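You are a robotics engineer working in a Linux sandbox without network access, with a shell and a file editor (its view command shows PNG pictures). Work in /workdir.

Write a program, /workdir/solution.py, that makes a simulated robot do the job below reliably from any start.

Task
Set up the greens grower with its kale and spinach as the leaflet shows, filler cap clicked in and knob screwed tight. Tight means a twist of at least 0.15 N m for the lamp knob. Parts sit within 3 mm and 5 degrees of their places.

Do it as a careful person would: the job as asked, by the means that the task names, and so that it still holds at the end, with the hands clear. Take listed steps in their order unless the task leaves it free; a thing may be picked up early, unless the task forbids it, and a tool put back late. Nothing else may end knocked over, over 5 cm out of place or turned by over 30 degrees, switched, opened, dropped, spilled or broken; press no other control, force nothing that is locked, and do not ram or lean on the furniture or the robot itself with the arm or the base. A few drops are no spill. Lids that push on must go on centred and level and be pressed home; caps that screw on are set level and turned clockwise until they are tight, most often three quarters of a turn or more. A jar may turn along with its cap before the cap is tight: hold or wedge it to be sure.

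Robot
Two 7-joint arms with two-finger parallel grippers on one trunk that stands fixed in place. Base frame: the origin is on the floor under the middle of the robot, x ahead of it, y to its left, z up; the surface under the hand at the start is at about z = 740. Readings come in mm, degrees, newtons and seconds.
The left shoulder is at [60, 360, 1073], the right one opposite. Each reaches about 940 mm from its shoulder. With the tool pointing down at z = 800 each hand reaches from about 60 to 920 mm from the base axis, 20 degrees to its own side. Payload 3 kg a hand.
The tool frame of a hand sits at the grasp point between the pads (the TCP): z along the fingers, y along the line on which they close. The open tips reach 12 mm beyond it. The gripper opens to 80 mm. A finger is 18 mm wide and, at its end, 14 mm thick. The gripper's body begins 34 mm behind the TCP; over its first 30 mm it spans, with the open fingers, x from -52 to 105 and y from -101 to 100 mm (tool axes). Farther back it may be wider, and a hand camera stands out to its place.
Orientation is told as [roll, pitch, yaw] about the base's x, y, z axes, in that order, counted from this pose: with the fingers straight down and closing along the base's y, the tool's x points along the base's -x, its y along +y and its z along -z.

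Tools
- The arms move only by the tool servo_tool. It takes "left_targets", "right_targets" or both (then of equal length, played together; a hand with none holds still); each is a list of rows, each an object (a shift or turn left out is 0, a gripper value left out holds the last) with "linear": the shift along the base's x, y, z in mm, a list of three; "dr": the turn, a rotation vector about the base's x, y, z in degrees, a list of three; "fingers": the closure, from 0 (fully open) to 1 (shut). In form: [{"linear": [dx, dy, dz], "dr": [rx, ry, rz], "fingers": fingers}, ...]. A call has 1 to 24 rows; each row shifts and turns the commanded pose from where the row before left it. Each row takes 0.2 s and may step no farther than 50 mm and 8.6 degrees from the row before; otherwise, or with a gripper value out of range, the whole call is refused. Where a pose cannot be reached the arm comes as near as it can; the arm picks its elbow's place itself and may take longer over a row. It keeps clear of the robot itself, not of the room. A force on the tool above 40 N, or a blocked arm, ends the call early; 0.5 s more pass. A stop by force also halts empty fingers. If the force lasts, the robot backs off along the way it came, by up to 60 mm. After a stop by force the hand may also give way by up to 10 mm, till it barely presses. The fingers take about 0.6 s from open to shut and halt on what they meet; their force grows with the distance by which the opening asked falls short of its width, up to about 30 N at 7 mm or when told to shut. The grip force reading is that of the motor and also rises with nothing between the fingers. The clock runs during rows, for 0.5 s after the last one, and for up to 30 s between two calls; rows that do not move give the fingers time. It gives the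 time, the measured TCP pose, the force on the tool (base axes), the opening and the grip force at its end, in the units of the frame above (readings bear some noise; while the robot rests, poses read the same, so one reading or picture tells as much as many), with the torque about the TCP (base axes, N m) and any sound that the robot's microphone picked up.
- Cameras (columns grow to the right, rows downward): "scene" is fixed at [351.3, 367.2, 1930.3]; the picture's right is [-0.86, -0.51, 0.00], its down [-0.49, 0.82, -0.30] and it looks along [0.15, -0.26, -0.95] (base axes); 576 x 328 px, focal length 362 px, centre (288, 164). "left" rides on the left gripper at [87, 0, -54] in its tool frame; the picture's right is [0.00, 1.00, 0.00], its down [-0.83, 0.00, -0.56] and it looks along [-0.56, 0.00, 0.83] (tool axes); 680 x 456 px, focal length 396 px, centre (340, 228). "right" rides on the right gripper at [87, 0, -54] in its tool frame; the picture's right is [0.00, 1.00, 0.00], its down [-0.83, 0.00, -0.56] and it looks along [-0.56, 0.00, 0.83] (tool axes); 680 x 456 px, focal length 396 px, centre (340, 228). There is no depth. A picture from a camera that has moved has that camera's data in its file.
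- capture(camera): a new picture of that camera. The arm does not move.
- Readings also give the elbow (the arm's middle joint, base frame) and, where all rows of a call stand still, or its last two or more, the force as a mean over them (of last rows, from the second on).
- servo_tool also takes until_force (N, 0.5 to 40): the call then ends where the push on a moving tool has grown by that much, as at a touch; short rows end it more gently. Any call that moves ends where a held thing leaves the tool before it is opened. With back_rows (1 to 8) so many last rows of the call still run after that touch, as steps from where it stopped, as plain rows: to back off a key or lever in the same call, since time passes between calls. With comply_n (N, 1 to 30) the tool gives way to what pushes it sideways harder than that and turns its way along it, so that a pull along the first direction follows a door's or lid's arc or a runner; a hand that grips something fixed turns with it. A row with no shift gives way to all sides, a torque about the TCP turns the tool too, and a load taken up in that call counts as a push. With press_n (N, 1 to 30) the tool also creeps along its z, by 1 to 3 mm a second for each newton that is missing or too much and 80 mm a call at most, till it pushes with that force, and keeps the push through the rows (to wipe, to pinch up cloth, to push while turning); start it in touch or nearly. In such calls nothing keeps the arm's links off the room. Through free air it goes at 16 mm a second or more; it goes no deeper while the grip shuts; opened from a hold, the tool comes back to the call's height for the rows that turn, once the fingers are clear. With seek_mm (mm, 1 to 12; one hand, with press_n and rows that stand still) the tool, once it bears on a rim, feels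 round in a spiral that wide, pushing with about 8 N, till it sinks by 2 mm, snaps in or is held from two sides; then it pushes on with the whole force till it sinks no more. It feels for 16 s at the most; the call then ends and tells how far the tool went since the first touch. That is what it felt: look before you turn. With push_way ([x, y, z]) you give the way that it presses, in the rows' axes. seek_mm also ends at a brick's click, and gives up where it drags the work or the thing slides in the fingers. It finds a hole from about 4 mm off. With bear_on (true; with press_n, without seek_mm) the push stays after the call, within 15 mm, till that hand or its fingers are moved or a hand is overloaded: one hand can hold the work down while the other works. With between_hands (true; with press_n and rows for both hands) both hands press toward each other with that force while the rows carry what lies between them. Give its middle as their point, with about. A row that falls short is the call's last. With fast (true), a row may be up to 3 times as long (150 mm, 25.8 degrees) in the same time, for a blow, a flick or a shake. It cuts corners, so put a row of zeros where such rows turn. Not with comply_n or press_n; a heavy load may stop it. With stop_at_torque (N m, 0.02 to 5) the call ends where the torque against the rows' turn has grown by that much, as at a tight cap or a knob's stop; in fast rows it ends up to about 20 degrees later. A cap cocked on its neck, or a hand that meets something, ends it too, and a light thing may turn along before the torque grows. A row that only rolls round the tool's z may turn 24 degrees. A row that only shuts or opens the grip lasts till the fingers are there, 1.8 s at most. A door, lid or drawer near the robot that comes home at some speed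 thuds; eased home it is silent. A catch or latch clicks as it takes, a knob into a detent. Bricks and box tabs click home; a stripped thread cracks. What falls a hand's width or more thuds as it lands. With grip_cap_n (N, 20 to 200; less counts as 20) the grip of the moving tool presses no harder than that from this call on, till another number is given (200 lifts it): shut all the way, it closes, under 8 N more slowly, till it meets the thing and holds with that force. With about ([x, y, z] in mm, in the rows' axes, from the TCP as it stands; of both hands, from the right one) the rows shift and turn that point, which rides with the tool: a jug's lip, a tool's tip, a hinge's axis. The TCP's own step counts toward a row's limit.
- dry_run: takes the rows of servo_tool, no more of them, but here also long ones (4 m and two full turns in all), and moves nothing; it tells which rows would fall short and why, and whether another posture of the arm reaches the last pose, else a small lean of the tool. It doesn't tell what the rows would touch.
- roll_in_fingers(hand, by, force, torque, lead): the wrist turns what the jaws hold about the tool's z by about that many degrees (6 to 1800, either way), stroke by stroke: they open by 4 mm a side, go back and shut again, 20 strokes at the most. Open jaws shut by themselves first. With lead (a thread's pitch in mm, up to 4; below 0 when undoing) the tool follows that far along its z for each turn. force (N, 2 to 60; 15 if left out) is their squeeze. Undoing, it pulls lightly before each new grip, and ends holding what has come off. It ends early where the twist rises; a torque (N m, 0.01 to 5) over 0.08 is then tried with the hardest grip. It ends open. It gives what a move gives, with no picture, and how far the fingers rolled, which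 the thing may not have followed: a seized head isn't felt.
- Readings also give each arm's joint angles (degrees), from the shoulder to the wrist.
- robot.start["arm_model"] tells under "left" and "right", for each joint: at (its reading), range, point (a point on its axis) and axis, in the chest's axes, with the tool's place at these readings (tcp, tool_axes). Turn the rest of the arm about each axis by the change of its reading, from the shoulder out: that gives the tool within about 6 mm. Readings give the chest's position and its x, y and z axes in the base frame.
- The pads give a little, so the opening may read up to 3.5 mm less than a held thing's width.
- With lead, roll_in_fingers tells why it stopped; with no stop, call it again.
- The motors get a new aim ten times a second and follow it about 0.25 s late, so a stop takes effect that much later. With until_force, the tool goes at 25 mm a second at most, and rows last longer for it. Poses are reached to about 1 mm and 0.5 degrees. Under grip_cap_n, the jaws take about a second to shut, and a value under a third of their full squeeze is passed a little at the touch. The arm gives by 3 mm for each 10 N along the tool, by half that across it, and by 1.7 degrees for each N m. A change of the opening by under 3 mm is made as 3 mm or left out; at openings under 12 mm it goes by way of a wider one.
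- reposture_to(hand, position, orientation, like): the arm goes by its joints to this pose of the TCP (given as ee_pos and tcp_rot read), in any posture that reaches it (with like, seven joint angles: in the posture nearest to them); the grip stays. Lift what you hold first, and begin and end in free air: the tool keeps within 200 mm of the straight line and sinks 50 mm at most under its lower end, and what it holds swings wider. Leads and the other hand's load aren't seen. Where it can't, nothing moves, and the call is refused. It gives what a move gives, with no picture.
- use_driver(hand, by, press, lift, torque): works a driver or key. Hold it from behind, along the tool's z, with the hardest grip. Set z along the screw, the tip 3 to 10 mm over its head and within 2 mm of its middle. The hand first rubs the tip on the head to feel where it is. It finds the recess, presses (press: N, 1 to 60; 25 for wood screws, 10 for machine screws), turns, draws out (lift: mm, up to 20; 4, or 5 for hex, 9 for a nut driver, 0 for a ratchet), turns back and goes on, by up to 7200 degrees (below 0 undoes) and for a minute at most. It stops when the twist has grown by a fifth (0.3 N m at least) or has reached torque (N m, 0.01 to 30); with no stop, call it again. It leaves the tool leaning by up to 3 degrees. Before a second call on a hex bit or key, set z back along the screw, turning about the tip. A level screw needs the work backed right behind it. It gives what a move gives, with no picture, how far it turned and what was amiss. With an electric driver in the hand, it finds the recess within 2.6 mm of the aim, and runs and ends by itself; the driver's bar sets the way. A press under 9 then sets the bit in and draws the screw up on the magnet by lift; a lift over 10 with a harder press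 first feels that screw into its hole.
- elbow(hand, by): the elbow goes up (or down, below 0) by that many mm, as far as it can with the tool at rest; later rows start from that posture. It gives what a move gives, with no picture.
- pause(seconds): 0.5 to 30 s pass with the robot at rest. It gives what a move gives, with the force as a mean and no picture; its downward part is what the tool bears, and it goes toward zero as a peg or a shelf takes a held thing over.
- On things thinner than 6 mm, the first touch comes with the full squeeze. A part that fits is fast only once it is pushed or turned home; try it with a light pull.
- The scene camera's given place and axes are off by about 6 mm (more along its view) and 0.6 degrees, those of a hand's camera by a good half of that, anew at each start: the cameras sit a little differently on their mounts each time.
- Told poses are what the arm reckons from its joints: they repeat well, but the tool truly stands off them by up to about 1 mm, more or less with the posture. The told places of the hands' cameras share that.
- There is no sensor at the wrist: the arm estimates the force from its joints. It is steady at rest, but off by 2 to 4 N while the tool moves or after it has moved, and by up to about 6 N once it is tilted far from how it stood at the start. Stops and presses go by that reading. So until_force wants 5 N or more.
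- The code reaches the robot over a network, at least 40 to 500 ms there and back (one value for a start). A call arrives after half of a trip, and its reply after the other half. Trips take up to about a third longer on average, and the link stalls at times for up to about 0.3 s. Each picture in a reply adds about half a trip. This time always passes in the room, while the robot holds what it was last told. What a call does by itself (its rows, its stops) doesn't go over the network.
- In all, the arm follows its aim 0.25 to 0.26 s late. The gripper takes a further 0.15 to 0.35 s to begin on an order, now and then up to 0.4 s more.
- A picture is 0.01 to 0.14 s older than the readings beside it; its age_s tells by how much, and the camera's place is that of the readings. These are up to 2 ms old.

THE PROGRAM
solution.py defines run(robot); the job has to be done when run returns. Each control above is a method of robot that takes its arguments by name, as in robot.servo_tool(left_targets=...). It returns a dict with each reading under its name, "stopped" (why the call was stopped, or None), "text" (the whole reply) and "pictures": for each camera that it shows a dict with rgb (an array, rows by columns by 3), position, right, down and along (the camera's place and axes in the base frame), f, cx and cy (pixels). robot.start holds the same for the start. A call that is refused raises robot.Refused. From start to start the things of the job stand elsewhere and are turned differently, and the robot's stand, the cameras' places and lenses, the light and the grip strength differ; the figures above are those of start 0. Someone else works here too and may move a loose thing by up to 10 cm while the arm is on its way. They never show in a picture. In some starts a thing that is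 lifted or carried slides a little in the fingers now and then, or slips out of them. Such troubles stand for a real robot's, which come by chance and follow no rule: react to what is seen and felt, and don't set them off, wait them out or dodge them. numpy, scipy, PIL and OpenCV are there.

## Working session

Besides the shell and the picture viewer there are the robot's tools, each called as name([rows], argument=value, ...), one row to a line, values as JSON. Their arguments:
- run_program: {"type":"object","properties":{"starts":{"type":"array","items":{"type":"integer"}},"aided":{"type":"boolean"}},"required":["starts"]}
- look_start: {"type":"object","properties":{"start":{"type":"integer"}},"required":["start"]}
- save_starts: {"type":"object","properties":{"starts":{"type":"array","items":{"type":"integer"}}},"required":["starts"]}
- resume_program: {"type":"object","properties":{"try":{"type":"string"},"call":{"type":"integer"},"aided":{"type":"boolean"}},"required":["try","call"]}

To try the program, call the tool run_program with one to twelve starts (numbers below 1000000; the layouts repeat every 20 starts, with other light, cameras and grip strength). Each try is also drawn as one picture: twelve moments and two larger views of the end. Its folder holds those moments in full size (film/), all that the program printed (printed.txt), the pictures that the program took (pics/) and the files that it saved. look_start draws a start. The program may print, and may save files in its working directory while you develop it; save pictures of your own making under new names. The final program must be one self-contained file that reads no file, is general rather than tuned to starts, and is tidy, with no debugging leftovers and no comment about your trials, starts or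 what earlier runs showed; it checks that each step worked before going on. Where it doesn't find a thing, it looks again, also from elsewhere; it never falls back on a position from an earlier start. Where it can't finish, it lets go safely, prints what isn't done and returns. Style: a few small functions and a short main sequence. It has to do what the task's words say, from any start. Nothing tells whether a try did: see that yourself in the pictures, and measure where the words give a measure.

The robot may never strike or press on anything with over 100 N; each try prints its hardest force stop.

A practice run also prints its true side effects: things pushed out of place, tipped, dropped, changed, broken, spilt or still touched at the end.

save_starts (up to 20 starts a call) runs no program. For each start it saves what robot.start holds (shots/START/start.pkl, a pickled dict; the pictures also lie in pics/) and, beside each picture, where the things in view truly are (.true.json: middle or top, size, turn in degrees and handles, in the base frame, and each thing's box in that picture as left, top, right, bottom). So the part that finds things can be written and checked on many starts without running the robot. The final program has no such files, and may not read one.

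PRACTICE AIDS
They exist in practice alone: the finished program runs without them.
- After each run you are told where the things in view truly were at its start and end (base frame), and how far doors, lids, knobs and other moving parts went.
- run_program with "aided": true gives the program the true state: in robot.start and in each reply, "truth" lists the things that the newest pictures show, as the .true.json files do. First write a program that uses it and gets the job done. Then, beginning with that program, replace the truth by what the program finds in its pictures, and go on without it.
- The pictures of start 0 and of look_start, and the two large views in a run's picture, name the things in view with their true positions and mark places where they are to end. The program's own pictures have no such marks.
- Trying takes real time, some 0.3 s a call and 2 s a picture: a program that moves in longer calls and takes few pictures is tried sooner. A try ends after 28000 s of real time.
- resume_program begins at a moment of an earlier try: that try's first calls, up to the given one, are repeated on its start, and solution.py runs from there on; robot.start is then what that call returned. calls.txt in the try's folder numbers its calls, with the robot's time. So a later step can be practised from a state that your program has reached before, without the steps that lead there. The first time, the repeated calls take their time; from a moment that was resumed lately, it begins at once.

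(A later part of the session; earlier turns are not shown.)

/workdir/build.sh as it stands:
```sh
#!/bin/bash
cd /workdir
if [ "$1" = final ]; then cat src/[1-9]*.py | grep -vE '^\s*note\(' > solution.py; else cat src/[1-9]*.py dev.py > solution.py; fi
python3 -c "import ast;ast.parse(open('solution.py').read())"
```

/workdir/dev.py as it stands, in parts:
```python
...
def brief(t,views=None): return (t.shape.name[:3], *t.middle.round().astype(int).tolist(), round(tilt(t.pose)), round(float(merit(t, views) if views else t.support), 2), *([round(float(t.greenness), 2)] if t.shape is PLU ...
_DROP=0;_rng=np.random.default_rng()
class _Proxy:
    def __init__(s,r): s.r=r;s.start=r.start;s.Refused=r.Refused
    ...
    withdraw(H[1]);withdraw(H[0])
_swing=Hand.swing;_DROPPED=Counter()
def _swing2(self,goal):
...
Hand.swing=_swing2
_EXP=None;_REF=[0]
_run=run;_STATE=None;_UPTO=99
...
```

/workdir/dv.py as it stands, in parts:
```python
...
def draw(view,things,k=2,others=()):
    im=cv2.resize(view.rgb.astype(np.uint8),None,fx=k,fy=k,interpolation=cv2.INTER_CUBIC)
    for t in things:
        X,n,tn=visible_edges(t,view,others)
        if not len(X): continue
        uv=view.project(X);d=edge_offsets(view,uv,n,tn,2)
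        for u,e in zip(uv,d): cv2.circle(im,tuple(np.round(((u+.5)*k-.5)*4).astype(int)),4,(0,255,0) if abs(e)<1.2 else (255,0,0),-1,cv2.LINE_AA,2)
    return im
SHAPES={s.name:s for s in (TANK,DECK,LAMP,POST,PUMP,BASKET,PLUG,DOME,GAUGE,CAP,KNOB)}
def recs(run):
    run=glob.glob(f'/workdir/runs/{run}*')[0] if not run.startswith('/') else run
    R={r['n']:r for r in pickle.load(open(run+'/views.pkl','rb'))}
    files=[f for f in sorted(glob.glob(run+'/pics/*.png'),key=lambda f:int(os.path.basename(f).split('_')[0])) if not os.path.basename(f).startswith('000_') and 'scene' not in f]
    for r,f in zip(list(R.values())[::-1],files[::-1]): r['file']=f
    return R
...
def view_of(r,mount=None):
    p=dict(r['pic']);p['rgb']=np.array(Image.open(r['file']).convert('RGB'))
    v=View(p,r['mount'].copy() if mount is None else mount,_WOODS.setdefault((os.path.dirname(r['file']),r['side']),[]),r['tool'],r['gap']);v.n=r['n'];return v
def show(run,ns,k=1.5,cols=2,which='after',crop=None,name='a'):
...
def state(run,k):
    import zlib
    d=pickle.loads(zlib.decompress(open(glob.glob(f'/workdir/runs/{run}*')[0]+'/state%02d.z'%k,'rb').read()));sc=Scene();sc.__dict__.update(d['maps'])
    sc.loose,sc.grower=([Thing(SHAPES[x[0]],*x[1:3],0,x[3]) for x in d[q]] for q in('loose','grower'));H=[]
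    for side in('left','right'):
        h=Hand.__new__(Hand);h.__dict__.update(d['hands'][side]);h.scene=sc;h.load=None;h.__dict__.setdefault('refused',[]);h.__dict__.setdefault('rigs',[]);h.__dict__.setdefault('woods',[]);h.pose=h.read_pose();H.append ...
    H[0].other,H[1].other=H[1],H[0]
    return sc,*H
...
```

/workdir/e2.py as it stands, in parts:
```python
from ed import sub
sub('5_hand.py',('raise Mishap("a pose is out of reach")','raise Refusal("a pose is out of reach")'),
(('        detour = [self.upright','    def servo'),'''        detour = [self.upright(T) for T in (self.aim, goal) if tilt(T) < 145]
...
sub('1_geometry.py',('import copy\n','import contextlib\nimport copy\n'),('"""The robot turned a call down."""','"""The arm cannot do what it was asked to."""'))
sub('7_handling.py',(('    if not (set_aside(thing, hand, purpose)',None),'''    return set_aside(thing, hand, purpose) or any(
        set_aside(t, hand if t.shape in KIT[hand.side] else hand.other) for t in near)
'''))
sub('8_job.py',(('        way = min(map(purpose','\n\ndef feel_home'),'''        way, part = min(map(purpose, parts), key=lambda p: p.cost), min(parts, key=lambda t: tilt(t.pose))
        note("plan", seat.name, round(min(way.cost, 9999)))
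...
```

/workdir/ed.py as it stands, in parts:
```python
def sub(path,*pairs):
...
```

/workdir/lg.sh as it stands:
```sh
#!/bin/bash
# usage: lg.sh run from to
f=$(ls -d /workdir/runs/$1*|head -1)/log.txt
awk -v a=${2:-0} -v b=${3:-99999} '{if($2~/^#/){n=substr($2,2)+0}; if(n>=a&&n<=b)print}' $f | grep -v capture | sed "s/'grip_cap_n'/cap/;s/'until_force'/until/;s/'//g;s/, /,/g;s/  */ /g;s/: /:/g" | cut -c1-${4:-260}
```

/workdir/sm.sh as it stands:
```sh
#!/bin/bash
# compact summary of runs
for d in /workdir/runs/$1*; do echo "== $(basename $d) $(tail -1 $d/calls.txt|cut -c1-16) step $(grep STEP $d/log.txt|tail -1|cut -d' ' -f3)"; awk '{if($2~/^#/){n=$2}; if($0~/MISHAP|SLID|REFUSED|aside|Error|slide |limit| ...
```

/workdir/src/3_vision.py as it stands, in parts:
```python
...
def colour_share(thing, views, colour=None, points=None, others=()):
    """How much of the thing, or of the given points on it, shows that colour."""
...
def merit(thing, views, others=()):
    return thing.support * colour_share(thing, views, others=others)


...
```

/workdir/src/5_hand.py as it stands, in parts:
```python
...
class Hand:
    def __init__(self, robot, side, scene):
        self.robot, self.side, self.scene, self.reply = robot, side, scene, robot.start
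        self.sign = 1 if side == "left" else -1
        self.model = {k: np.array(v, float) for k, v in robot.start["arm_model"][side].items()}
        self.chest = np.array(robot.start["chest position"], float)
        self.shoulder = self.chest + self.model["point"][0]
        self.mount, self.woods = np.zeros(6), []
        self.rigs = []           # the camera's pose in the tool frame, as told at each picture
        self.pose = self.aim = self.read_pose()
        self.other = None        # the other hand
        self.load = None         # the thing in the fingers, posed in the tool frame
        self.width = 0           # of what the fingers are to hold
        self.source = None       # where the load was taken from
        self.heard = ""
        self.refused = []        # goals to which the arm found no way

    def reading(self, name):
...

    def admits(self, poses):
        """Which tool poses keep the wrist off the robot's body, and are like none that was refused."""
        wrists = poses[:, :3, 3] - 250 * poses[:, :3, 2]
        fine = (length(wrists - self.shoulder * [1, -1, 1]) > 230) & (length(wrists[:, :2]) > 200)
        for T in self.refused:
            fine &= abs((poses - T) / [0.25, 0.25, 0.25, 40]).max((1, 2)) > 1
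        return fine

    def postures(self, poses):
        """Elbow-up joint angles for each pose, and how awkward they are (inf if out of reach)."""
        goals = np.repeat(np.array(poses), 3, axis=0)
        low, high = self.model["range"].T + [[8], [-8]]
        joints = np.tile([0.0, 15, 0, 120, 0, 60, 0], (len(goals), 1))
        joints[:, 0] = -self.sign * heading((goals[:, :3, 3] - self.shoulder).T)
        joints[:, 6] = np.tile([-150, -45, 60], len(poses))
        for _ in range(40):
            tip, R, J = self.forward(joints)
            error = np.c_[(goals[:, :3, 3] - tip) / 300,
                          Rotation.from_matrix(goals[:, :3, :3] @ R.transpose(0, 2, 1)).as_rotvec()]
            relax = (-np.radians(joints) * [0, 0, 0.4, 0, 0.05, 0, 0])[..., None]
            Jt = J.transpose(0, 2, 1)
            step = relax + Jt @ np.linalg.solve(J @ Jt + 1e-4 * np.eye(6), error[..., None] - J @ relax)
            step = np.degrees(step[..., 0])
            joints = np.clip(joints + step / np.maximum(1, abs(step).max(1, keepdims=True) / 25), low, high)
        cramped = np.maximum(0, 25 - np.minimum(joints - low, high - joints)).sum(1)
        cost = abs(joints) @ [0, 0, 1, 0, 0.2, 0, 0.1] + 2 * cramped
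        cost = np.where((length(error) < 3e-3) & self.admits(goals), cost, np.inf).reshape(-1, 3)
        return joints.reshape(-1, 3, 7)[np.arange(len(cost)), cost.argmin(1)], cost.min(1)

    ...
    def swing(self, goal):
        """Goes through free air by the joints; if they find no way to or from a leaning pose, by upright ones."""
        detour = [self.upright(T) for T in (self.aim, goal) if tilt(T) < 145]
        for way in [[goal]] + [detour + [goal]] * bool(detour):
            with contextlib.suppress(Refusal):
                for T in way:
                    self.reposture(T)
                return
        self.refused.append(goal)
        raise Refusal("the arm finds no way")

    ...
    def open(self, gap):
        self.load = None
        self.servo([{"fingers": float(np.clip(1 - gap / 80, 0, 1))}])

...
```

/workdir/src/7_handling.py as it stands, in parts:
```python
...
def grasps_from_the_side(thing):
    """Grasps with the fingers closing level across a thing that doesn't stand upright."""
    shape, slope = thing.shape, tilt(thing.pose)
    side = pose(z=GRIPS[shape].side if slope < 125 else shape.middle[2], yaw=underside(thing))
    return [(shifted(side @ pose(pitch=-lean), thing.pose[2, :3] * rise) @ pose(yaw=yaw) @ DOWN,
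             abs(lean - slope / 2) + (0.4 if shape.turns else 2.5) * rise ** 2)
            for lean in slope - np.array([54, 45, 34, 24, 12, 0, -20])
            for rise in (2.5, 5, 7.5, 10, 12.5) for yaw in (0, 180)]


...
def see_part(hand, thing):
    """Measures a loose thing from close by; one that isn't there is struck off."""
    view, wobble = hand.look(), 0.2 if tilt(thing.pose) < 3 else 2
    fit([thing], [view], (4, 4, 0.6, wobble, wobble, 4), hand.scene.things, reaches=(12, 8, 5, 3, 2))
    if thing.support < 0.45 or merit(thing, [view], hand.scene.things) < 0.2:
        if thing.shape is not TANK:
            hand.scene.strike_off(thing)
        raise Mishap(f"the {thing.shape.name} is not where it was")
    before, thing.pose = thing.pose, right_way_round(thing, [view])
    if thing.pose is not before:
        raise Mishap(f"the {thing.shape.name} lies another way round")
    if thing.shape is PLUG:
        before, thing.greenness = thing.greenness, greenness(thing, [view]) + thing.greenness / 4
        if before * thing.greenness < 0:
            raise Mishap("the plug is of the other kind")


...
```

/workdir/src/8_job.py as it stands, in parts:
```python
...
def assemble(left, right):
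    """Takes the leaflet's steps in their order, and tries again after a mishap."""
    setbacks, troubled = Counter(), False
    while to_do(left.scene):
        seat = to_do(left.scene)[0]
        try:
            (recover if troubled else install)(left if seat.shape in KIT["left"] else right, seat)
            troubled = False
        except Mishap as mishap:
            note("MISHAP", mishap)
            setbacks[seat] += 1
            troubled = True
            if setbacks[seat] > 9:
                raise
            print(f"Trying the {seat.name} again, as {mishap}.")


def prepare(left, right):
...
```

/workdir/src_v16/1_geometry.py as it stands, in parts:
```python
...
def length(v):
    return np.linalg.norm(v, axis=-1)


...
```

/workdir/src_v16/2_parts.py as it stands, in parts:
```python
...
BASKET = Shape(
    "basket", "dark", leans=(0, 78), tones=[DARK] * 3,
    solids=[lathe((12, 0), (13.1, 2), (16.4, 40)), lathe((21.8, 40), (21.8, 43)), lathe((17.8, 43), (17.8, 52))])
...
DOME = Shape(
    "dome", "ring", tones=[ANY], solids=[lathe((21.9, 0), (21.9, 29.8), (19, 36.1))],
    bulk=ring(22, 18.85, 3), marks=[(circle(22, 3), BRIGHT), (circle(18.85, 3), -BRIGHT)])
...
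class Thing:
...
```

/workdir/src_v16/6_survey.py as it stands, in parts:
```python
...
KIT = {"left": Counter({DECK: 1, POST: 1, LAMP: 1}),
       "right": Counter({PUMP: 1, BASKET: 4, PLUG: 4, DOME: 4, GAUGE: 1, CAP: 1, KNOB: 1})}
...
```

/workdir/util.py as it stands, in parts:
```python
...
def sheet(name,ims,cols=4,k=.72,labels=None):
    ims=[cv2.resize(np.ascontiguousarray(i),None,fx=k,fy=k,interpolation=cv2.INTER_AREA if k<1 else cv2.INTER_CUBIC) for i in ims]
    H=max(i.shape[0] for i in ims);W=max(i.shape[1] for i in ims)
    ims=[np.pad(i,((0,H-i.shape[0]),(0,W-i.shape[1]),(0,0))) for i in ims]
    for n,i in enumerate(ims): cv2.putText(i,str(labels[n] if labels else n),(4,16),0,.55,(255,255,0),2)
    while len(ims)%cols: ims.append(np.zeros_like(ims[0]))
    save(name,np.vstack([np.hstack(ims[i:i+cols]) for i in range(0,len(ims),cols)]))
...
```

```bash
cd /workdir && ./sm.sh 035 170 40
```

```text
== 035_start120 424 779.4 s repo step 18
#165 SLID? plug 3 0 0.9
#224 SLID? plug 3 0 0.59
#360 sag 31
#364 #364 REFUSED reposture_to it found no way there; nothing moved [379.0, 69.0, 1059.0] [0.0, -8.0, -15.0] [55.0, -3.0, 0.0, 125.0, -9.0, 56.0, 75.0]
#368 #368 REFUSED reposture_to it found no way there; nothing moved [424.0, 147.0, 1059.0] [-0.0, -8.0, -45.0] [57.0, 15.0, -0.0, 101.0, -8.0, 66.0, 105.0]
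#369 #369 REFUSED reposture_to it found no way there; nothing moved [321.0, -37.0, 1005.0] [0.0, -23.0, 15.0] [50.0, -24.0, 3.0, 160.0, -28.0, 29.0, 60.0]
#370 SLID? post 3 0 0.76
== 035_start121 500 1127.9 s rep step 18
#121 SLID? basket 3 0 0.72
#136 MISHAP the fingers missed the basket
#154 inspect ('bas', 497, -393, 766, 79, 0.77) [('bas', 497, -393, 766, 78, 0.74)]
#273 SLID? plug 15 0 0.39
#273 SLID? plug 0 -8 0.56
#403 aside left post 90 to (90, False) [ 415.49679957 -192.17630323] True
#425 inspect ('pos', 360, -106, 748, 90, 0.0) [('pos', 360, -105, 748, 90, 0.83)]
#434 sag 31
== 035_start122 442 858.9 s repo step 18
#17 slide [52. 23. 0.] [0. 0. 0.] [40. 58. 58.]
#376 sag 21
== 035_start123 578 1146.7 s rep step 12
#17 slide [211. 47. -0.] [0. 0. 0.] [128. 0. 58.]
#21 MISHAP the tank is not where it was
#33 slide [127. 49. -0.] [ 0. -0. -10.] [40. 58. 58.]
#66 aside right pump 0 to (0, False) [456. -60.] True
#89 inspect ('pum', 456, -60, 763, 0, 0.0) [('pum', 457, -61, 763, 0, 0.92)]
#236 MISHAP the plug slipped out
#254 inspect ('plu', 667, -224, 781, 0, 0.99, -0.53) [('plu', 667, -223, 781, 0, 0.82, -0.53)]
#267 SLID? plug 0 -8 0.65
#359 MISHAP the dome slipped out
#376 inspect ('dom', 500, -327, 763, 92, 0.72) [('dom', 500, -328, 763, 90, 0.47)]
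#380 MISHAP the dome is not where it was
#398 inspect ('dom', 500, -328, 763, 90, 0.75) [('dom', 499, -327, 765, 90, 0.42)]
#402 MISHAP the dome is not where it was
#420 inspect ('dom', 500, -328, 761, 90, 0.78) [('dom', 500, -327, 763, 90, 0.46)]
#424 MISHAP the dome is not where it was
#442 inspect ('dom', 500, -328, 763, 89, 0.75) [('dom', 500, -327, 763, 90, 0.47)]
#446 MISHAP the dome is not where it was
#464 inspect ('dom', 500, -328, 762, 90, 0.74) [('dom', 500, -327, 763, 90, 0.49)]
#468 MISHAP the dome is not where it was
#496 inspect ('dom', 500, -328, 761, 90, 0.75) [('dom', 500, -327, 763, 90, 0.45)]
#500 MISHAP the dome is not where it was
#528 inspect ('dom', 500, -328, 762, 91, 0.73) [('dom', 500, -327, 763, 90, 0.47)]
#532 MISHAP the dome is not where it was
#550 inspect ('dom', 501, -328, 761, 90, 0.76) [('dom', 500, -327, 763, 90, 0.47)]
#554 MISHAP the dome is not where it was
#572 inspect ('dom', 500, -328, 761, 90, 0.75) [('dom', 500, -327, 763, 90, 0.5)]
#576 MISHAP the dome is not where it was
== 035_start131 502 974.5 s repo step 18
#17 slide [35. 61. -0.] [ 0. 0. -10.] [40. 58. 58.]
#71 #71 REFUSED reposture_to it found no way there; nothing moved [358.0, 107.0, 957.0] [0.0, -23.0, 15.0] [41.0, -20.0, 2.0, 161.0, -38.0, 32.0, 90.0]
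#75 depth after seek pump [-1.67 -1.42 -0.37]
#155 SLID? basket 3 0 0.7
#345 SLID? gauge 3 0 0.67
#350 aside right filler cap 0 to (0, False) [446. -14.] True
#374 inspect ('fil', 446, -14, 750, 0, 0.0) [('fil', 446, -14, 750, 0, 0.64)]
#409 sag 44
#416 #416 REFUSED reposture_to it found no way there; nothing moved [374.0, 166.0, 1058.0] [0.0, -8.0, -30.0] [62.0, 12.0, -0.0, 105.0, -9.0, 63.0, 95.0]
#417 #417 REFUSED reposture_to it found no way there; nothing moved [290.0, 79.0, 1004.0] [0.0, -23.0, 0.0] [66.0, -7.0, 1.0, 140.0, -32.0, 42.0, 90.0]
#418 SLID? post 7 0 0.6
#440 MISHAP the lamp slipped out
#458 inspect ('lam', 638, 479, 760, 0, 0.89) [('lam', 638, 479, 760, 0, 0.96)]
#473 SLID? lamp 3 0 0.6
#473 SLID? lamp 7 0 0.77
== 035_start139 437 970.1 s repo step 18
#60 depth after seek pump [ 2.55 -1.61 0.66]
#197 SLID? plug 7 0 0.59
#371 sag 15
```

```bash
cd /workdir && ./lg.sh 035_start123 376 381 200; sed -n '/^def classify/,/^def spread/p' src/3_vision.py; python3 - <<'EOF'
from dv import *
R=recs('035_start123')
show('035_start123',[372,374,376,380],k=1.4,cols=2)
for n in (380,402):
    f=R[n]['fits'][0];v=view_of(R[n]);t=Thing(DOME,f['after']);print(colour_share(t,[v]))
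EOF
```

```text
590 inspect (dom,500,-327,763,92,0.72) [(dom,500,-328,763,90,0.47)]
590 plan dome 318
596 #377 repos r {} [501.7,-328.3,936.8] [-0.2,53.9,-14.5] F [-0.7,-1.5,-0.3] g 79.8 0.1 
599 #378 servo r {n:1,d:[0,0,0],f:0.33} [501.8,-328.3,936.6] [-0.3,53.9,-14.5] F [-0.5,-1.3,-0.2] g 54.8 0.0 
600 #379 servo r {n:3,d:[0.0,0.0,-103.7]} [501.4,-328.0,833.0] [-0.2,54.1,-14.5] F [-1.0,-1.8,0.2] g 54.8 0.0 
600 fit dome [380] d [ 0.04 -0.4 -0.18] [ 0.1 0.6 -0.7] sup 0.84
600 MISHAP the dome is not where it was
600 RECOVER 380 after call 380
601 #381 servo r {n:3,d:[0.0,0.0,103.7]} [501.4,-327.7,936.7] [-0.3,53.8,-14.6] F [0.0,-1.4,-0.7] g 54.8 0.1 
def classify(rgb, usual_wood):
    """Maps of the parts' colours, with the wooden table as the reference for light and cast."""
    gain = WOOD / usual_wood * usual_wood[1] / (wood_in(rgb) or [usual_wood])[0][1]
    r, g, b = cv2.split(np.log(cv2.GaussianBlur(rgb, (0, 0), 0.7) * gain.astype(np.float32) + 8))
    warm, cool, light = r - g, b - g, np.maximum(np.maximum(r, g), b) - np.log(198.0).item()
    disc = cv2.getStructuringElement(cv2.MORPH_ELLIPSE, (9, 9))
    peat = ramp(warm + cool, -0.04, 0.03) * ramp(warm, 0.02, 0.09) * ramp(cool, 0.16, 0.08) * ramp(light, -0.25, -0.42)
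    blue = np.maximum(ramp(b - r + np.clip(light + 0.3, 0, 0.25), 0.6, 0.8),
                      ramp(warm + cool, 0.03, 0.08) * ramp(cool, 0.05, 0.1) * ramp(warm, 0.12, 0.05))
    return {
        "white": ramp(b - r, -0.26, -0.16) * ramp(b - r, 0.3, 0.18) * ramp(abs(warm + cool), 0.3, 0.2)
        * ramp(light, -0.9, -0.7),
        "wood": ramp(b - r, -0.2, -0.28) * ramp(cool, -0.5, -0.4) * ramp(abs(warm - 0.15), 0.15, 0.1)
        * ramp(light, -0.5, -0.35),
        "mat": ramp(b - r, 0.15, 0.25) * (1 - blue),
        "green": ramp(warm, -0.05, -0.15) * ramp(cool, -0.05, -0.15),
        "leaf": ramp(warm, -0.05, -0.15) * ramp(cool, -0.28, -0.42),
        "purple": ramp(warm, 0.15, 0.3) * ramp(cool, 0.05, 0.2),
        "blue": blue,
        "yellow": ramp(cool, -0.55, -0.8) * ramp(warm, -0.1, 0.0),
        "red": ramp(warm, 0.6, 0.85) * ramp(b - r, -0.45, -0.65),
        "soil": ramp(warm, 0.08, 0.18) * ramp(light, -2.1, -1.8),
        "peat": peat,
        "dark": ramp(light, -0.52, -0.75) * ramp(b - r, 0.27, 0.14) * (1 - peat),
        "ring": ramp(cv2.morphologyEx(b, cv2.MORPH_TOPHAT, disc), 0.04, 0.14) * ramp(light, -0.7, -0.4)
        * ramp(b - r, -0.3, -0.2),
    }


# ---------------------------------------------------------------- measuring a part by its edges

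def spread(loop, view):
0.03409937
0.06892925
```

View /workdir/v/a.png

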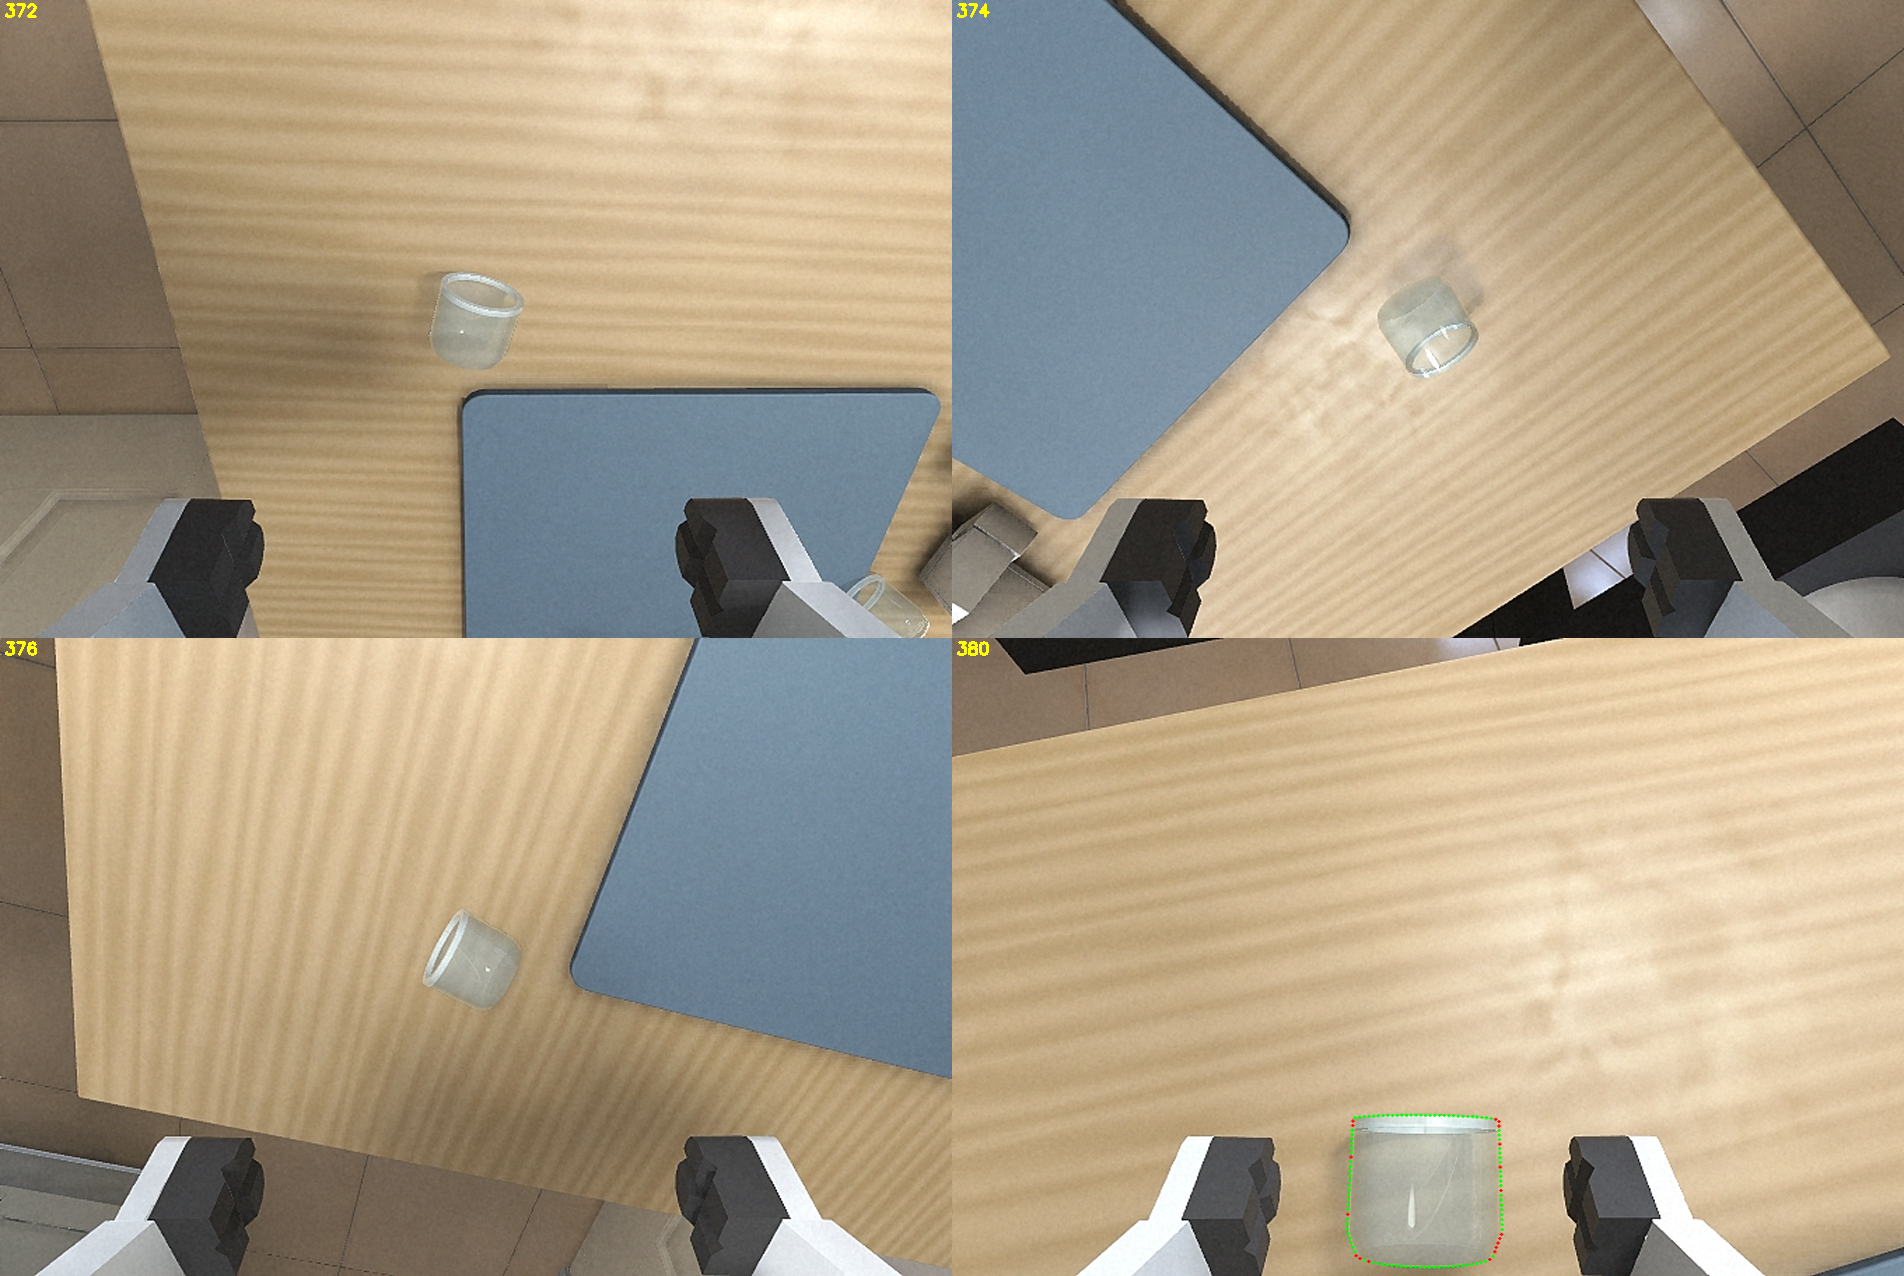

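```bash
cd /workdir && cat > d8.py <<'EOF'
from dv import *
import re,collections
D=collections.defaultdict(list);bad=[]
for d in sorted(glob.glob('runs/03[25]*')+glob.glob('runs/02[2-7]*')+glob.glob('runs/019*')):
    if not os.path.exists(d+'/views.pkl'): continue
    try: R=recs(d[5:])
    except Exception as e: continue
    L=open(d+'/log.txt').read().split('\n')
    for n,r in R.items():
        for f in r['fits']:
            if tuple(f['doubt'][:3])==(4,4,0.6) and 'file' in r:
                i=next(i for i,l in enumerate(L) if f"fit {f['name']} [{n}]" in l);sup=float(L[i].split()[-1])
                moved='not where' in L[i+1]
                if not moved and f['name'] not in('dome',) and sup>.8 and n%3: continue
                sh=colour_share(Thing(SHAPES[f['name']],f['after']),[view_of(r)],others=[Thing(SHAPES[a],b) for a,b in f['others']])
                (bad if moved else D[f['name']]).append((round(sup,2),round(float(sh),2))+((f['name'],d[5:],n) if moved else ()))
    _WOODS=None
for k,v in D.items(): print(k,len(v),sorted(v,key=sum)[:5])
for b in sorted(bad): print(b)
EOF
python3 d8.py
```

```text
basket 41 [(0.54, 0.9), (0.76, 0.77), (0.68, 0.97), (0.8, 0.87), (0.78, 0.89)]
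plug 43 [(0.46, 0.83), (0.78, 0.85), (0.82, 0.86), (0.8, 0.88), (0.75, 0.94)]
dome 96 [(0.86, 0.27), (0.82, 0.37), (0.83, 0.38), (0.96, 0.25), (0.85, 0.37)]
gauge 22 [(0.72, 0.97), (0.72, 0.97), (0.71, 0.98), (0.72, 0.98), (0.72, 0.98)]
post 16 [(0.47, 0.79), (0.94, 0.76), (0.77, 0.93), (0.73, 0.98), (0.89, 0.83)]
knob 12 [(0.71, 0.82), (0.77, 0.84), (0.81, 0.84), (0.85, 0.8), (0.78, 0.91)]
tank 12 [(0.78, 0.95), (0.91, 0.88), (0.87, 0.93), (0.98, 0.84), (0.91, 0.93)]
pump 15 [(0.71, 0.88), (0.66, 0.96), (0.71, 0.91), (0.71, 0.96), (0.73, 0.94)]
deck 7 [(0.85, 0.82), (0.88, 0.85), (0.89, 0.85), (0.89, 0.87), (0.91, 0.85)]
filler cap 6 [(0.99, 0.98), (0.99, 0.98), (1.0, 0.98), (1.0, 0.99), (1.0, 0.99)]
lamp 9 [(0.86, 0.99), (0.89, 0.97), (0.88, 0.98), (0.91, 0.96), (0.9, 0.99)]
(0.0, 0.0, 'filler cap', '022_start71', 400)
(0.0, 0.0, 'knob', '022_start75', 452)
(0.07, 0.53, 'tank', '019_start66', 21)
(0.15, 0.87, 'tank', '035_start123', 21)
(0.19, 0.73, 'tank', '022_start77', 21)
(0.19, 0.84, 'deck', '022_start74', 62)
(0.23, 0.86, 'pump', '022_start76', 60)
(0.27, 0.64, 'basket', '022_start71', 165)
(0.28, 0.8, 'basket', '032_start111', 165)
(0.38, 0.92, 'post', '019_start66', 864)
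(0.44, 0.92, 'post', '022_start108', 567)
(0.7, 0.07, 'dome', '035_start123', 402)
(0.84, 0.03, 'dome', '035_start123', 380)
(0.85, 0.03, 'dome', '035_start123', 532)
(0.88, 0.04, 'dome', '035_start123', 500)
(0.88, 0.07, 'dome', '035_start123', 424)
(0.89, 0.03, 'dome', '035_start123', 576)
(0.89, 0.04, 'dome', '035_start123', 554)
(0.9, 0.02, 'dome', '035_start123', 446)
(0.9, 0.02, 'dome', '035_start123', 468)
```

```bash
cd /workdir && ./lg.sh 035_start121 126 137 200; ./lg.sh 032_start111 160 166 200; grep "parts" runs/032_start111/log.txt | cut -c1-600; python3 - <<'EOF'
from dv import *
ims=[]
for run,n in (('035_start121',131),('032_start111',165),('022_start71',165)):
    R=recs(run);n=min(R,key=lambda k:abs(k-n));r=R[n];v=view_of(r);f=r['fits'][0]
    ims+= [draw(v,[Thing(BASKET,f[w])],1) for w in('before','after')]
sheet('a',ims,2,1,range(6))
EOF
```

```text
285 fit basket [126] d [-0.87 -0.91 -0.16] [ 0.6 -0.7 0. ] sup 1.00
285 seated basket [-0.6 -0.6 -0.2] 1.0 1.0 0.84
285 STEP 4 basket after call 126
285 plan basket 17
287 #127 servo r {n:2,d:[0.0,0.0,45.1]} [599.2,4.2,926.7] [-0.1,0.4,36.5] F [0.2,0.3,-2.0] g 44.9 0.1 
290 #128 repos r {} [492.2,-326.4,927.1] [-0.1,0.1,0.4] F [2.0,-0.3,1.4] g 44.9 0.0 
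291 #129 servo r {n:1,d:[0,0,0],f:0.43} [492.2,-326.4,927.2] [-0.1,0.1,0.4] F [2.0,0.7,1.4] g 44.9 0.0 
292 #130 servo r {n:2,d:[0.0,0.0,-62.0]} [492.3,-325.7,865.7] [-0.1,0.1,0.4] F [-0.3,-0.1,0.2] g 44.9 0.0 
292 fit basket [131] d [-0.05 0.35 -0.08] [-0. -0. 0.] sup 0.68
295 #132 servo r {n:1,d:[-0.1,0.4,-30.1]} [492.0,-325.3,834.9] [-0.2,0.1,0.4] F [0.5,-0.2,1.0] g 44.9 0.0 
297 #133 servo r {until:8,n:6,d:[0.0,0.0,-30.0]} [492.1,-325.4,804.7] [-0.2,0.1,0.4] F [0.0,-2.0,-1.0] g 44.9 0.1 
299 #134 servo r {cap:200,n:2,d:[0,0,0],f:1.0} [492.0,-325.5,804.7] [-0.2,0.1,0.4] F [0.0,-2.0,-0.6] g 0.0 23.3 
300 #135 servo r {n:1,d:[0,0,0],f:0.43} [492.0,-325.4,804.7] [-0.2,0.1,0.4] F [0.3,-2.1,-0.7] g 45.5 0.0 
302 #136 servo r {n:3,d:[0.0,0.0,40.0]} [492.3,-325.3,845.4] [-0.2,0.1,0.4] F [0.5,-0.8,-2.0] g 45.5 0.0 
302 MISHAP the fingers missed the basket
302 RECOVER 136 after call 136
303 #137 servo r {n:3,d:[0.0,0.0,82.0]} [491.9,-325.0,926.9] [-0.2,0.0,0.4] F [0.8,0.3,-0.7] g 45.5 0.1 
274 fit basket [160] d [-1.48 0.34 0.19] [-0. -1. -0.1] sup 0.98
274 seated basket [-1. 0.3 0.2] 1.0 0.98 0.85
274 STEP 5 basket after call 160
274 plan basket 74
277 #161 servo r {n:2,d:[0.0,0.0,45.2]} [525.3,157.6,927.1] [-0.1,0.4,26.0] F [-1.9,-0.5,-0.3] g 44.0 0.0 
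279 #162 repos r {} [419.6,-28.2,918.1] [0.2,45.0,104.3] F [-1.2,-1.9,-2.8] g 44.0 0.0 
280 #163 servo r {n:1,d:[0,0,0],f:0.33} [419.5,-28.3,918.6] [0.2,45.0,104.5] F [-1.4,-1.9,-2.4] g 53.0 0.0 
282 #164 servo r {n:3,d:[0.0,0.0,-86.4]} [420.1,-28.4,832.1] [0.2,45.1,104.4] F [-2.3,-3.3,-1.1] g 53.0 0.0 
282 fit basket [165] d [-2.83 1.62 0.01] [ 0.3 -0. 1.3] sup 0.28
282 MISHAP the basket is not where it was
282 RECOVER 165 after call 165
283 #166 servo r {n:3,d:[0.0,0.0,86.4]} [419.8,-28.3,918.9] [0.2,44.9,104.5] F [-1.3,-2.1,-2.7] g 53.0 0.0 
40 parts [('lam', 639, 481, 760, 0, 0.92), ('pos', 557, 495, 764, 89, 0.71)]
40 parts []
109 parts [('kno', 803, -201, 758, 0, 0.91), ('pum', 811, -32, 771, 0, 0.87), ('dom', 739, -176, 766, 0, 0.84), ('dom', 774, -107, 766, 0, 0.83), ('plu', 675, -47, 781, 0, 0.57, -0.49), ('dom', 743, -8, 766, 0, 0.78), ('bas', 591, -176, 774, 0, 0.77), ('dom', 718, -296, 764, 16, 0.8), ('bas', 591, -32, 774, 0, 0.76), ('fil', 825, 34, 750, 0, 0.72), ('gau', 811, -248, 784, 0, 0.66), ('bas', 591, -104, 774, 0, 0.71), ('plu', 666, -175, 781, 0, 0.6, -0.51)]
109 parts [('plu', 666, -247, 781, 0, 0.56, 0.76), ('plu', 659, -133, 781, 0, 0.43, 0.77), ('bas', 424, -44, 766, 78, 0.39)]
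```

View /workdir/v/a.png

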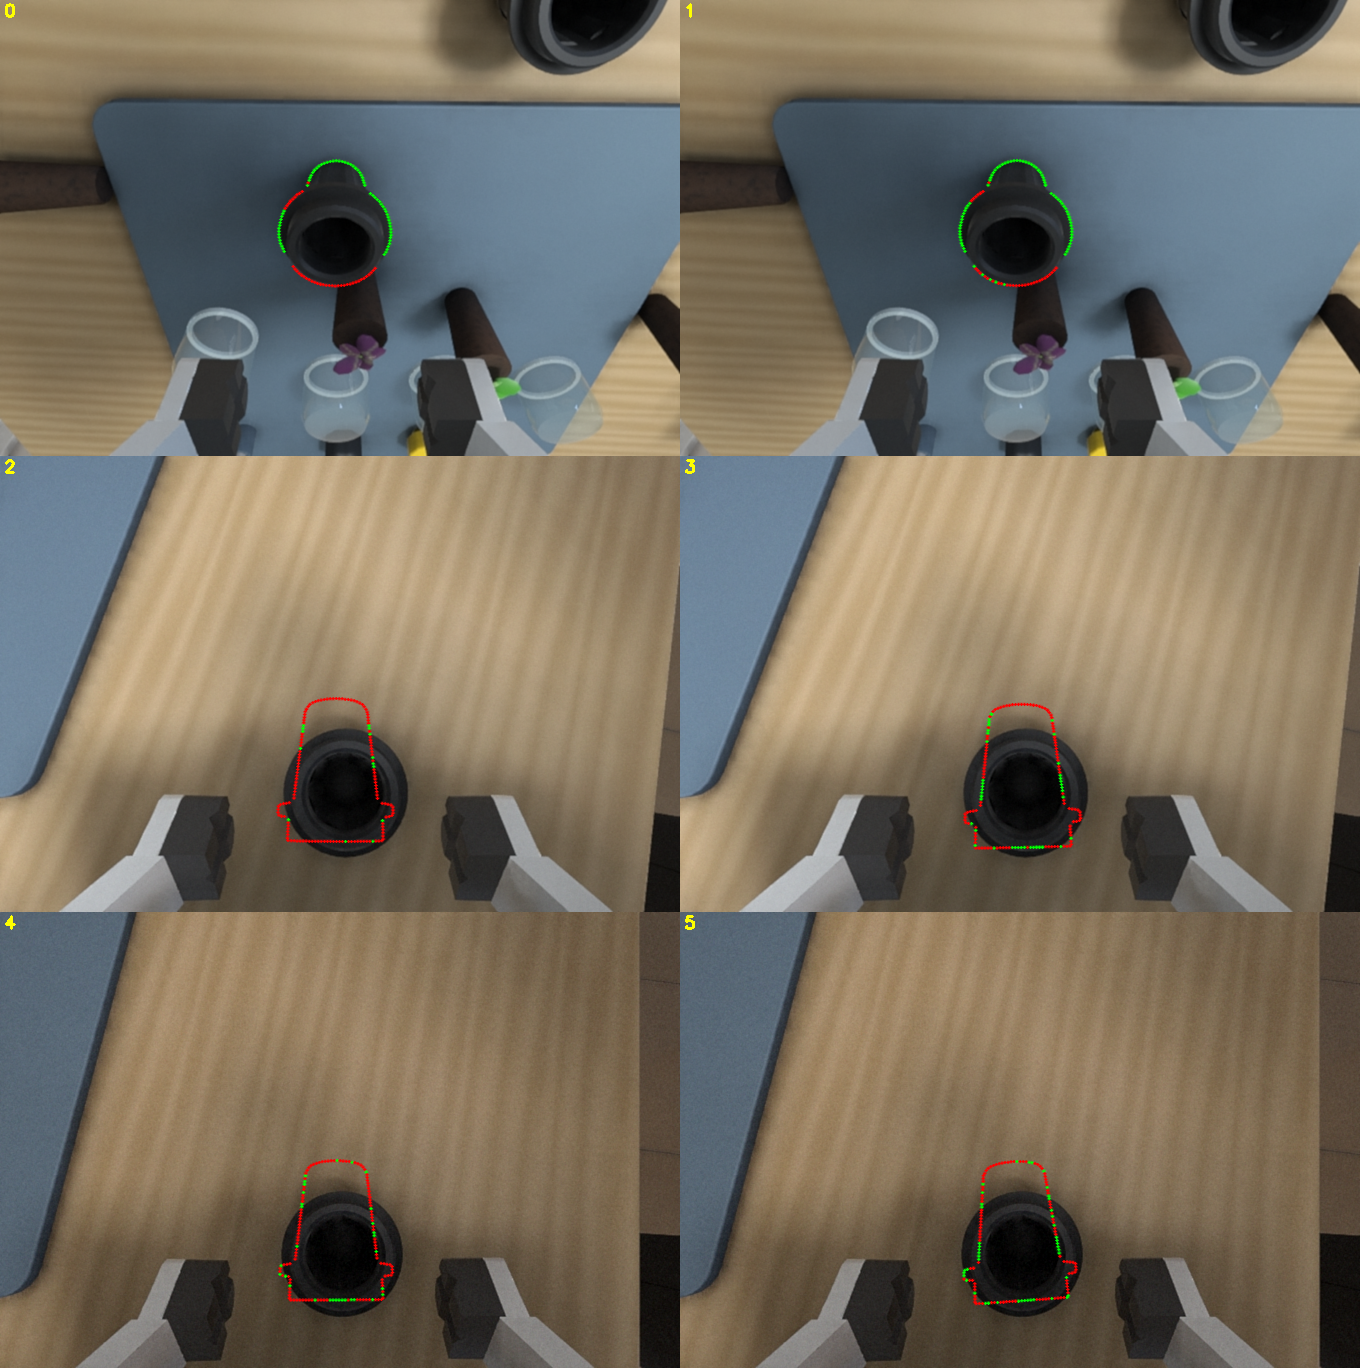

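```bash
cd /workdir && python3 - <<'EOF'
from ed import sub
sub('7_handling.py',
('(0.4 if shape.turns else 2.5) * rise ** 2)','0.4 * rise ** (2 if shape.turns else 3))'),
('if thing.support < 0.45 or merit(thing, [view], hand.scene.things) < 0.2:','if thing.support < max(0.45, 0.65 - colour_share(thing, [view], others=hand.scene.things) / 2):'))
sub('5_hand.py',
('''        self.refused = []        # goals to which the arm found no way
''','''        self.shunned = []        # tool poses that failed, each with a cost for trying its like again
'''),
(('    def admits(self, poses):','    def postures('),'''    def misgivings(self, poses):
        """The cost of each tool pose for being like one that failed; inf if the wrist would be too near the body."""
        wrists = poses[:, :3, 3] - 250 * poses[:, :3, 2]
        fine = (length(wrists - self.shoulder * [1, -1, 1]) > 230) & (length(wrists[:, :2]) > 200)
        cost = np.where(fine, 0, np.inf)
        for T, penalty in self.shunned:
            cost[(abs(poses - T)[:, :3, :3].max((1, 2)) < 0.25) & (length((poses - T)[:, :2, 3]) < 45)] += penalty
        return cost

'''),
('''        cost = abs(joints) @ [0, 0, 1, 0, 0.2, 0, 0.1] + 2 * cramped
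        cost = np.where((length(error) < 3e-3) & self.admits(goals), cost, np.inf).reshape(-1, 3)
''','''        cost = abs(joints) @ [0, 0, 1, 0, 0.2, 0, 0.1] + 2 * cramped + self.misgivings(goals)
        cost = np.where(length(error) < 3e-3, cost, np.inf).reshape(-1, 3)
'''),
('self.refused.append(goal)','self.shunned.append((goal, np.inf))'))
sub('8_job.py',
('''        try:
            (recover if troubled else install)(left if seat.shape in KIT["left"] else right, seat)
''','''        hand = left if seat.shape in KIT["left"] else right
        try:
            (recover if troubled else install)(hand, seat)
'''),
('''            if setbacks[seat] > 9:
                raise
''','''            if setbacks[seat] > 9:
                raise
            if setbacks[seat] > 1:
                hand.shunned.append((hand.aim, 100))
'''))
EOF
sed -i "s/h.__dict__.setdefault('refused',\[\])/h.__dict__.setdefault('shunned',[])/" dv.py dev.py; ls runs/035_start123/state*; grep RECOVER runs/035_start123/log.txt | head -4; ./resume.sh 035_start123 359 14
```

```text
runs/035_start123/state00.z
runs/035_start123/state01.z
runs/035_start123/state02.z
runs/035_start123/state03.z
runs/035_start123/state04.z
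runs/035_start123/state05.z
runs/035_start123/state06.z
runs/035_start123/state07.z
runs/035_start123/state08.z
runs/035_start123/state09.z
runs/035_start123/state10.z
runs/035_start123/state11.z
runs/035_start123/state12.z
runs/035_start123/state236.z
runs/035_start123/state359.z
runs/035_start123/state380.z
runs/035_start123/state402.z
runs/035_start123/state424.z
runs/035_start123/state446.z
runs/035_start123/state468.z
runs/035_start123/state500.z
runs/035_start123/state532.z
runs/035_start123/state554.z
382 RECOVER 236 after call 236
545 RECOVER 359 after call 359
600 RECOVER 380 after call 380
658 RECOVER 402 after call 402
035_start123
```

resume_program(try="035_start123", call=359)

```text
start 123: the program ran to its end; ended at 700 s after 84 calls; force stops 0; side effects: none; picture: runs/036_start123/film.png
truly, at the start (base frame, mm): grower tank middle [803.0, 97.0, 775.0], turned -179.0 degrees; water pump middle [813.0, -82.0, 771.0], turned -90.0 degrees; planting deck middle [784.0, 420.0, 765.0], turned -90.0 degrees; net basket middle [593.0, -82.0, 774.0], turned -90.0 degrees; kale plug middle [667.0, -226.0, 773.0], turned -90.0 degrees; clear dome middle [734.0, -38.0, 766.0], turned -59.0 degrees; net basket middle [593.0, -154.0, 774.0], turned -90.0 degrees; kale plug middle [659.0, -76.0, 773.0], turned -30.0 degrees; clear dome middle [748.0, -130.0, 767.0], turned 127.0 degrees; net basket middle [609.0, -219.0, 774.0], turned 98.0 degrees; spinach plug middle [660.0, -278.0, 773.0], turned 48.0 degrees; clear dome middle [741.0, -226.0, 767.0], turned -90.0 degrees; net basket middle [560.0, -326.0, 774.0], turned 19.0 degrees; spinach plug middle [667.0, -154.0, 773.0], turned -90.0 degrees; clear dome middle [628.0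, -347.0, 764.0], turned -108.0 degrees; water gauge middle [813.0, -298.0, 784.0], turned -90.0 degrees
truly, at the end (base frame, mm): grower tank middle [598.0, 61.0, 775.0], turned 170.0 degrees; planting deck middle [602.0, 79.0, 820.0], turned 170.0 degrees; net basket middle [688.0, 46.0, 801.0], turned -88.0 degrees; kale plug middle [628.0, 56.0, 804.0], turned -89.0 degrees; clear dome middle [509.0, 76.0, 837.0], turned -22.0 degrees; net basket middle [569.0, 66.0, 801.0], turned -78.0 degrees; kale plug middle [687.0, 47.0, 804.0], turned -24.0 degrees; clear dome middle [629.0, 56.0, 837.0], turned 76.0 degrees; net basket middle [629.0, 56.0, 801.0], turned 110.0 degrees; spinach plug middle [568.0, 65.0, 804.0], turned 71.0 degrees; clear dome middle [687.0, 46.0, 837.0], turned -71.0 degrees; net basket middle [510.0, 76.0, 801.0], turned 47.0 degrees; spinach plug middle [510.0, 75.0, 804.0], turned -57.0 degrees; clear dome middle [569.0, 66.0, 837.0], turned 81.0 degrees; water gauge middle [813.0, -298.0, 784.0], turned -90.0 degrees; lamp post middle [571.0, 423.0, 763.0], turned 28.0 degrees
EXC KeyError('upto')
```

```bash
cd /workdir && ./sm.sh 036 170 20; grep "plan dome" runs/036*/log.txt; python3 - <<'EOF'
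s=open('dev.py').read()
i=s.index('_swing=Hand.swing');j=s.index('_EXP=None')
s=s[:i]+s[j:];s=s.replace("_DROP=0;_rng=np.random.default_rng()\n","")
open('dev.py','w').write(s)
EOF
./build.sh
```

```text
== 036_start123 443 699.9 s capt step 13
#376 inspect ('dom', 500, -327, 764, 91, 0.73) [('dom', 500, -327, 763, 90, 0.47)]
#385 sag 44
#402 aside right dome 21 to (np.float64(0.0), True) [456. -60.] True
#425 inspect ('dom', 456, -60, 758, 0, 0.0) [('dom', 458, -61, 758, 0, 0.94)]
#443 k>=_UPTO: raise KeyError('upto')
#443 'upto'
590 plan dome 278
633 plan dome 9999
676 plan dome 2
```

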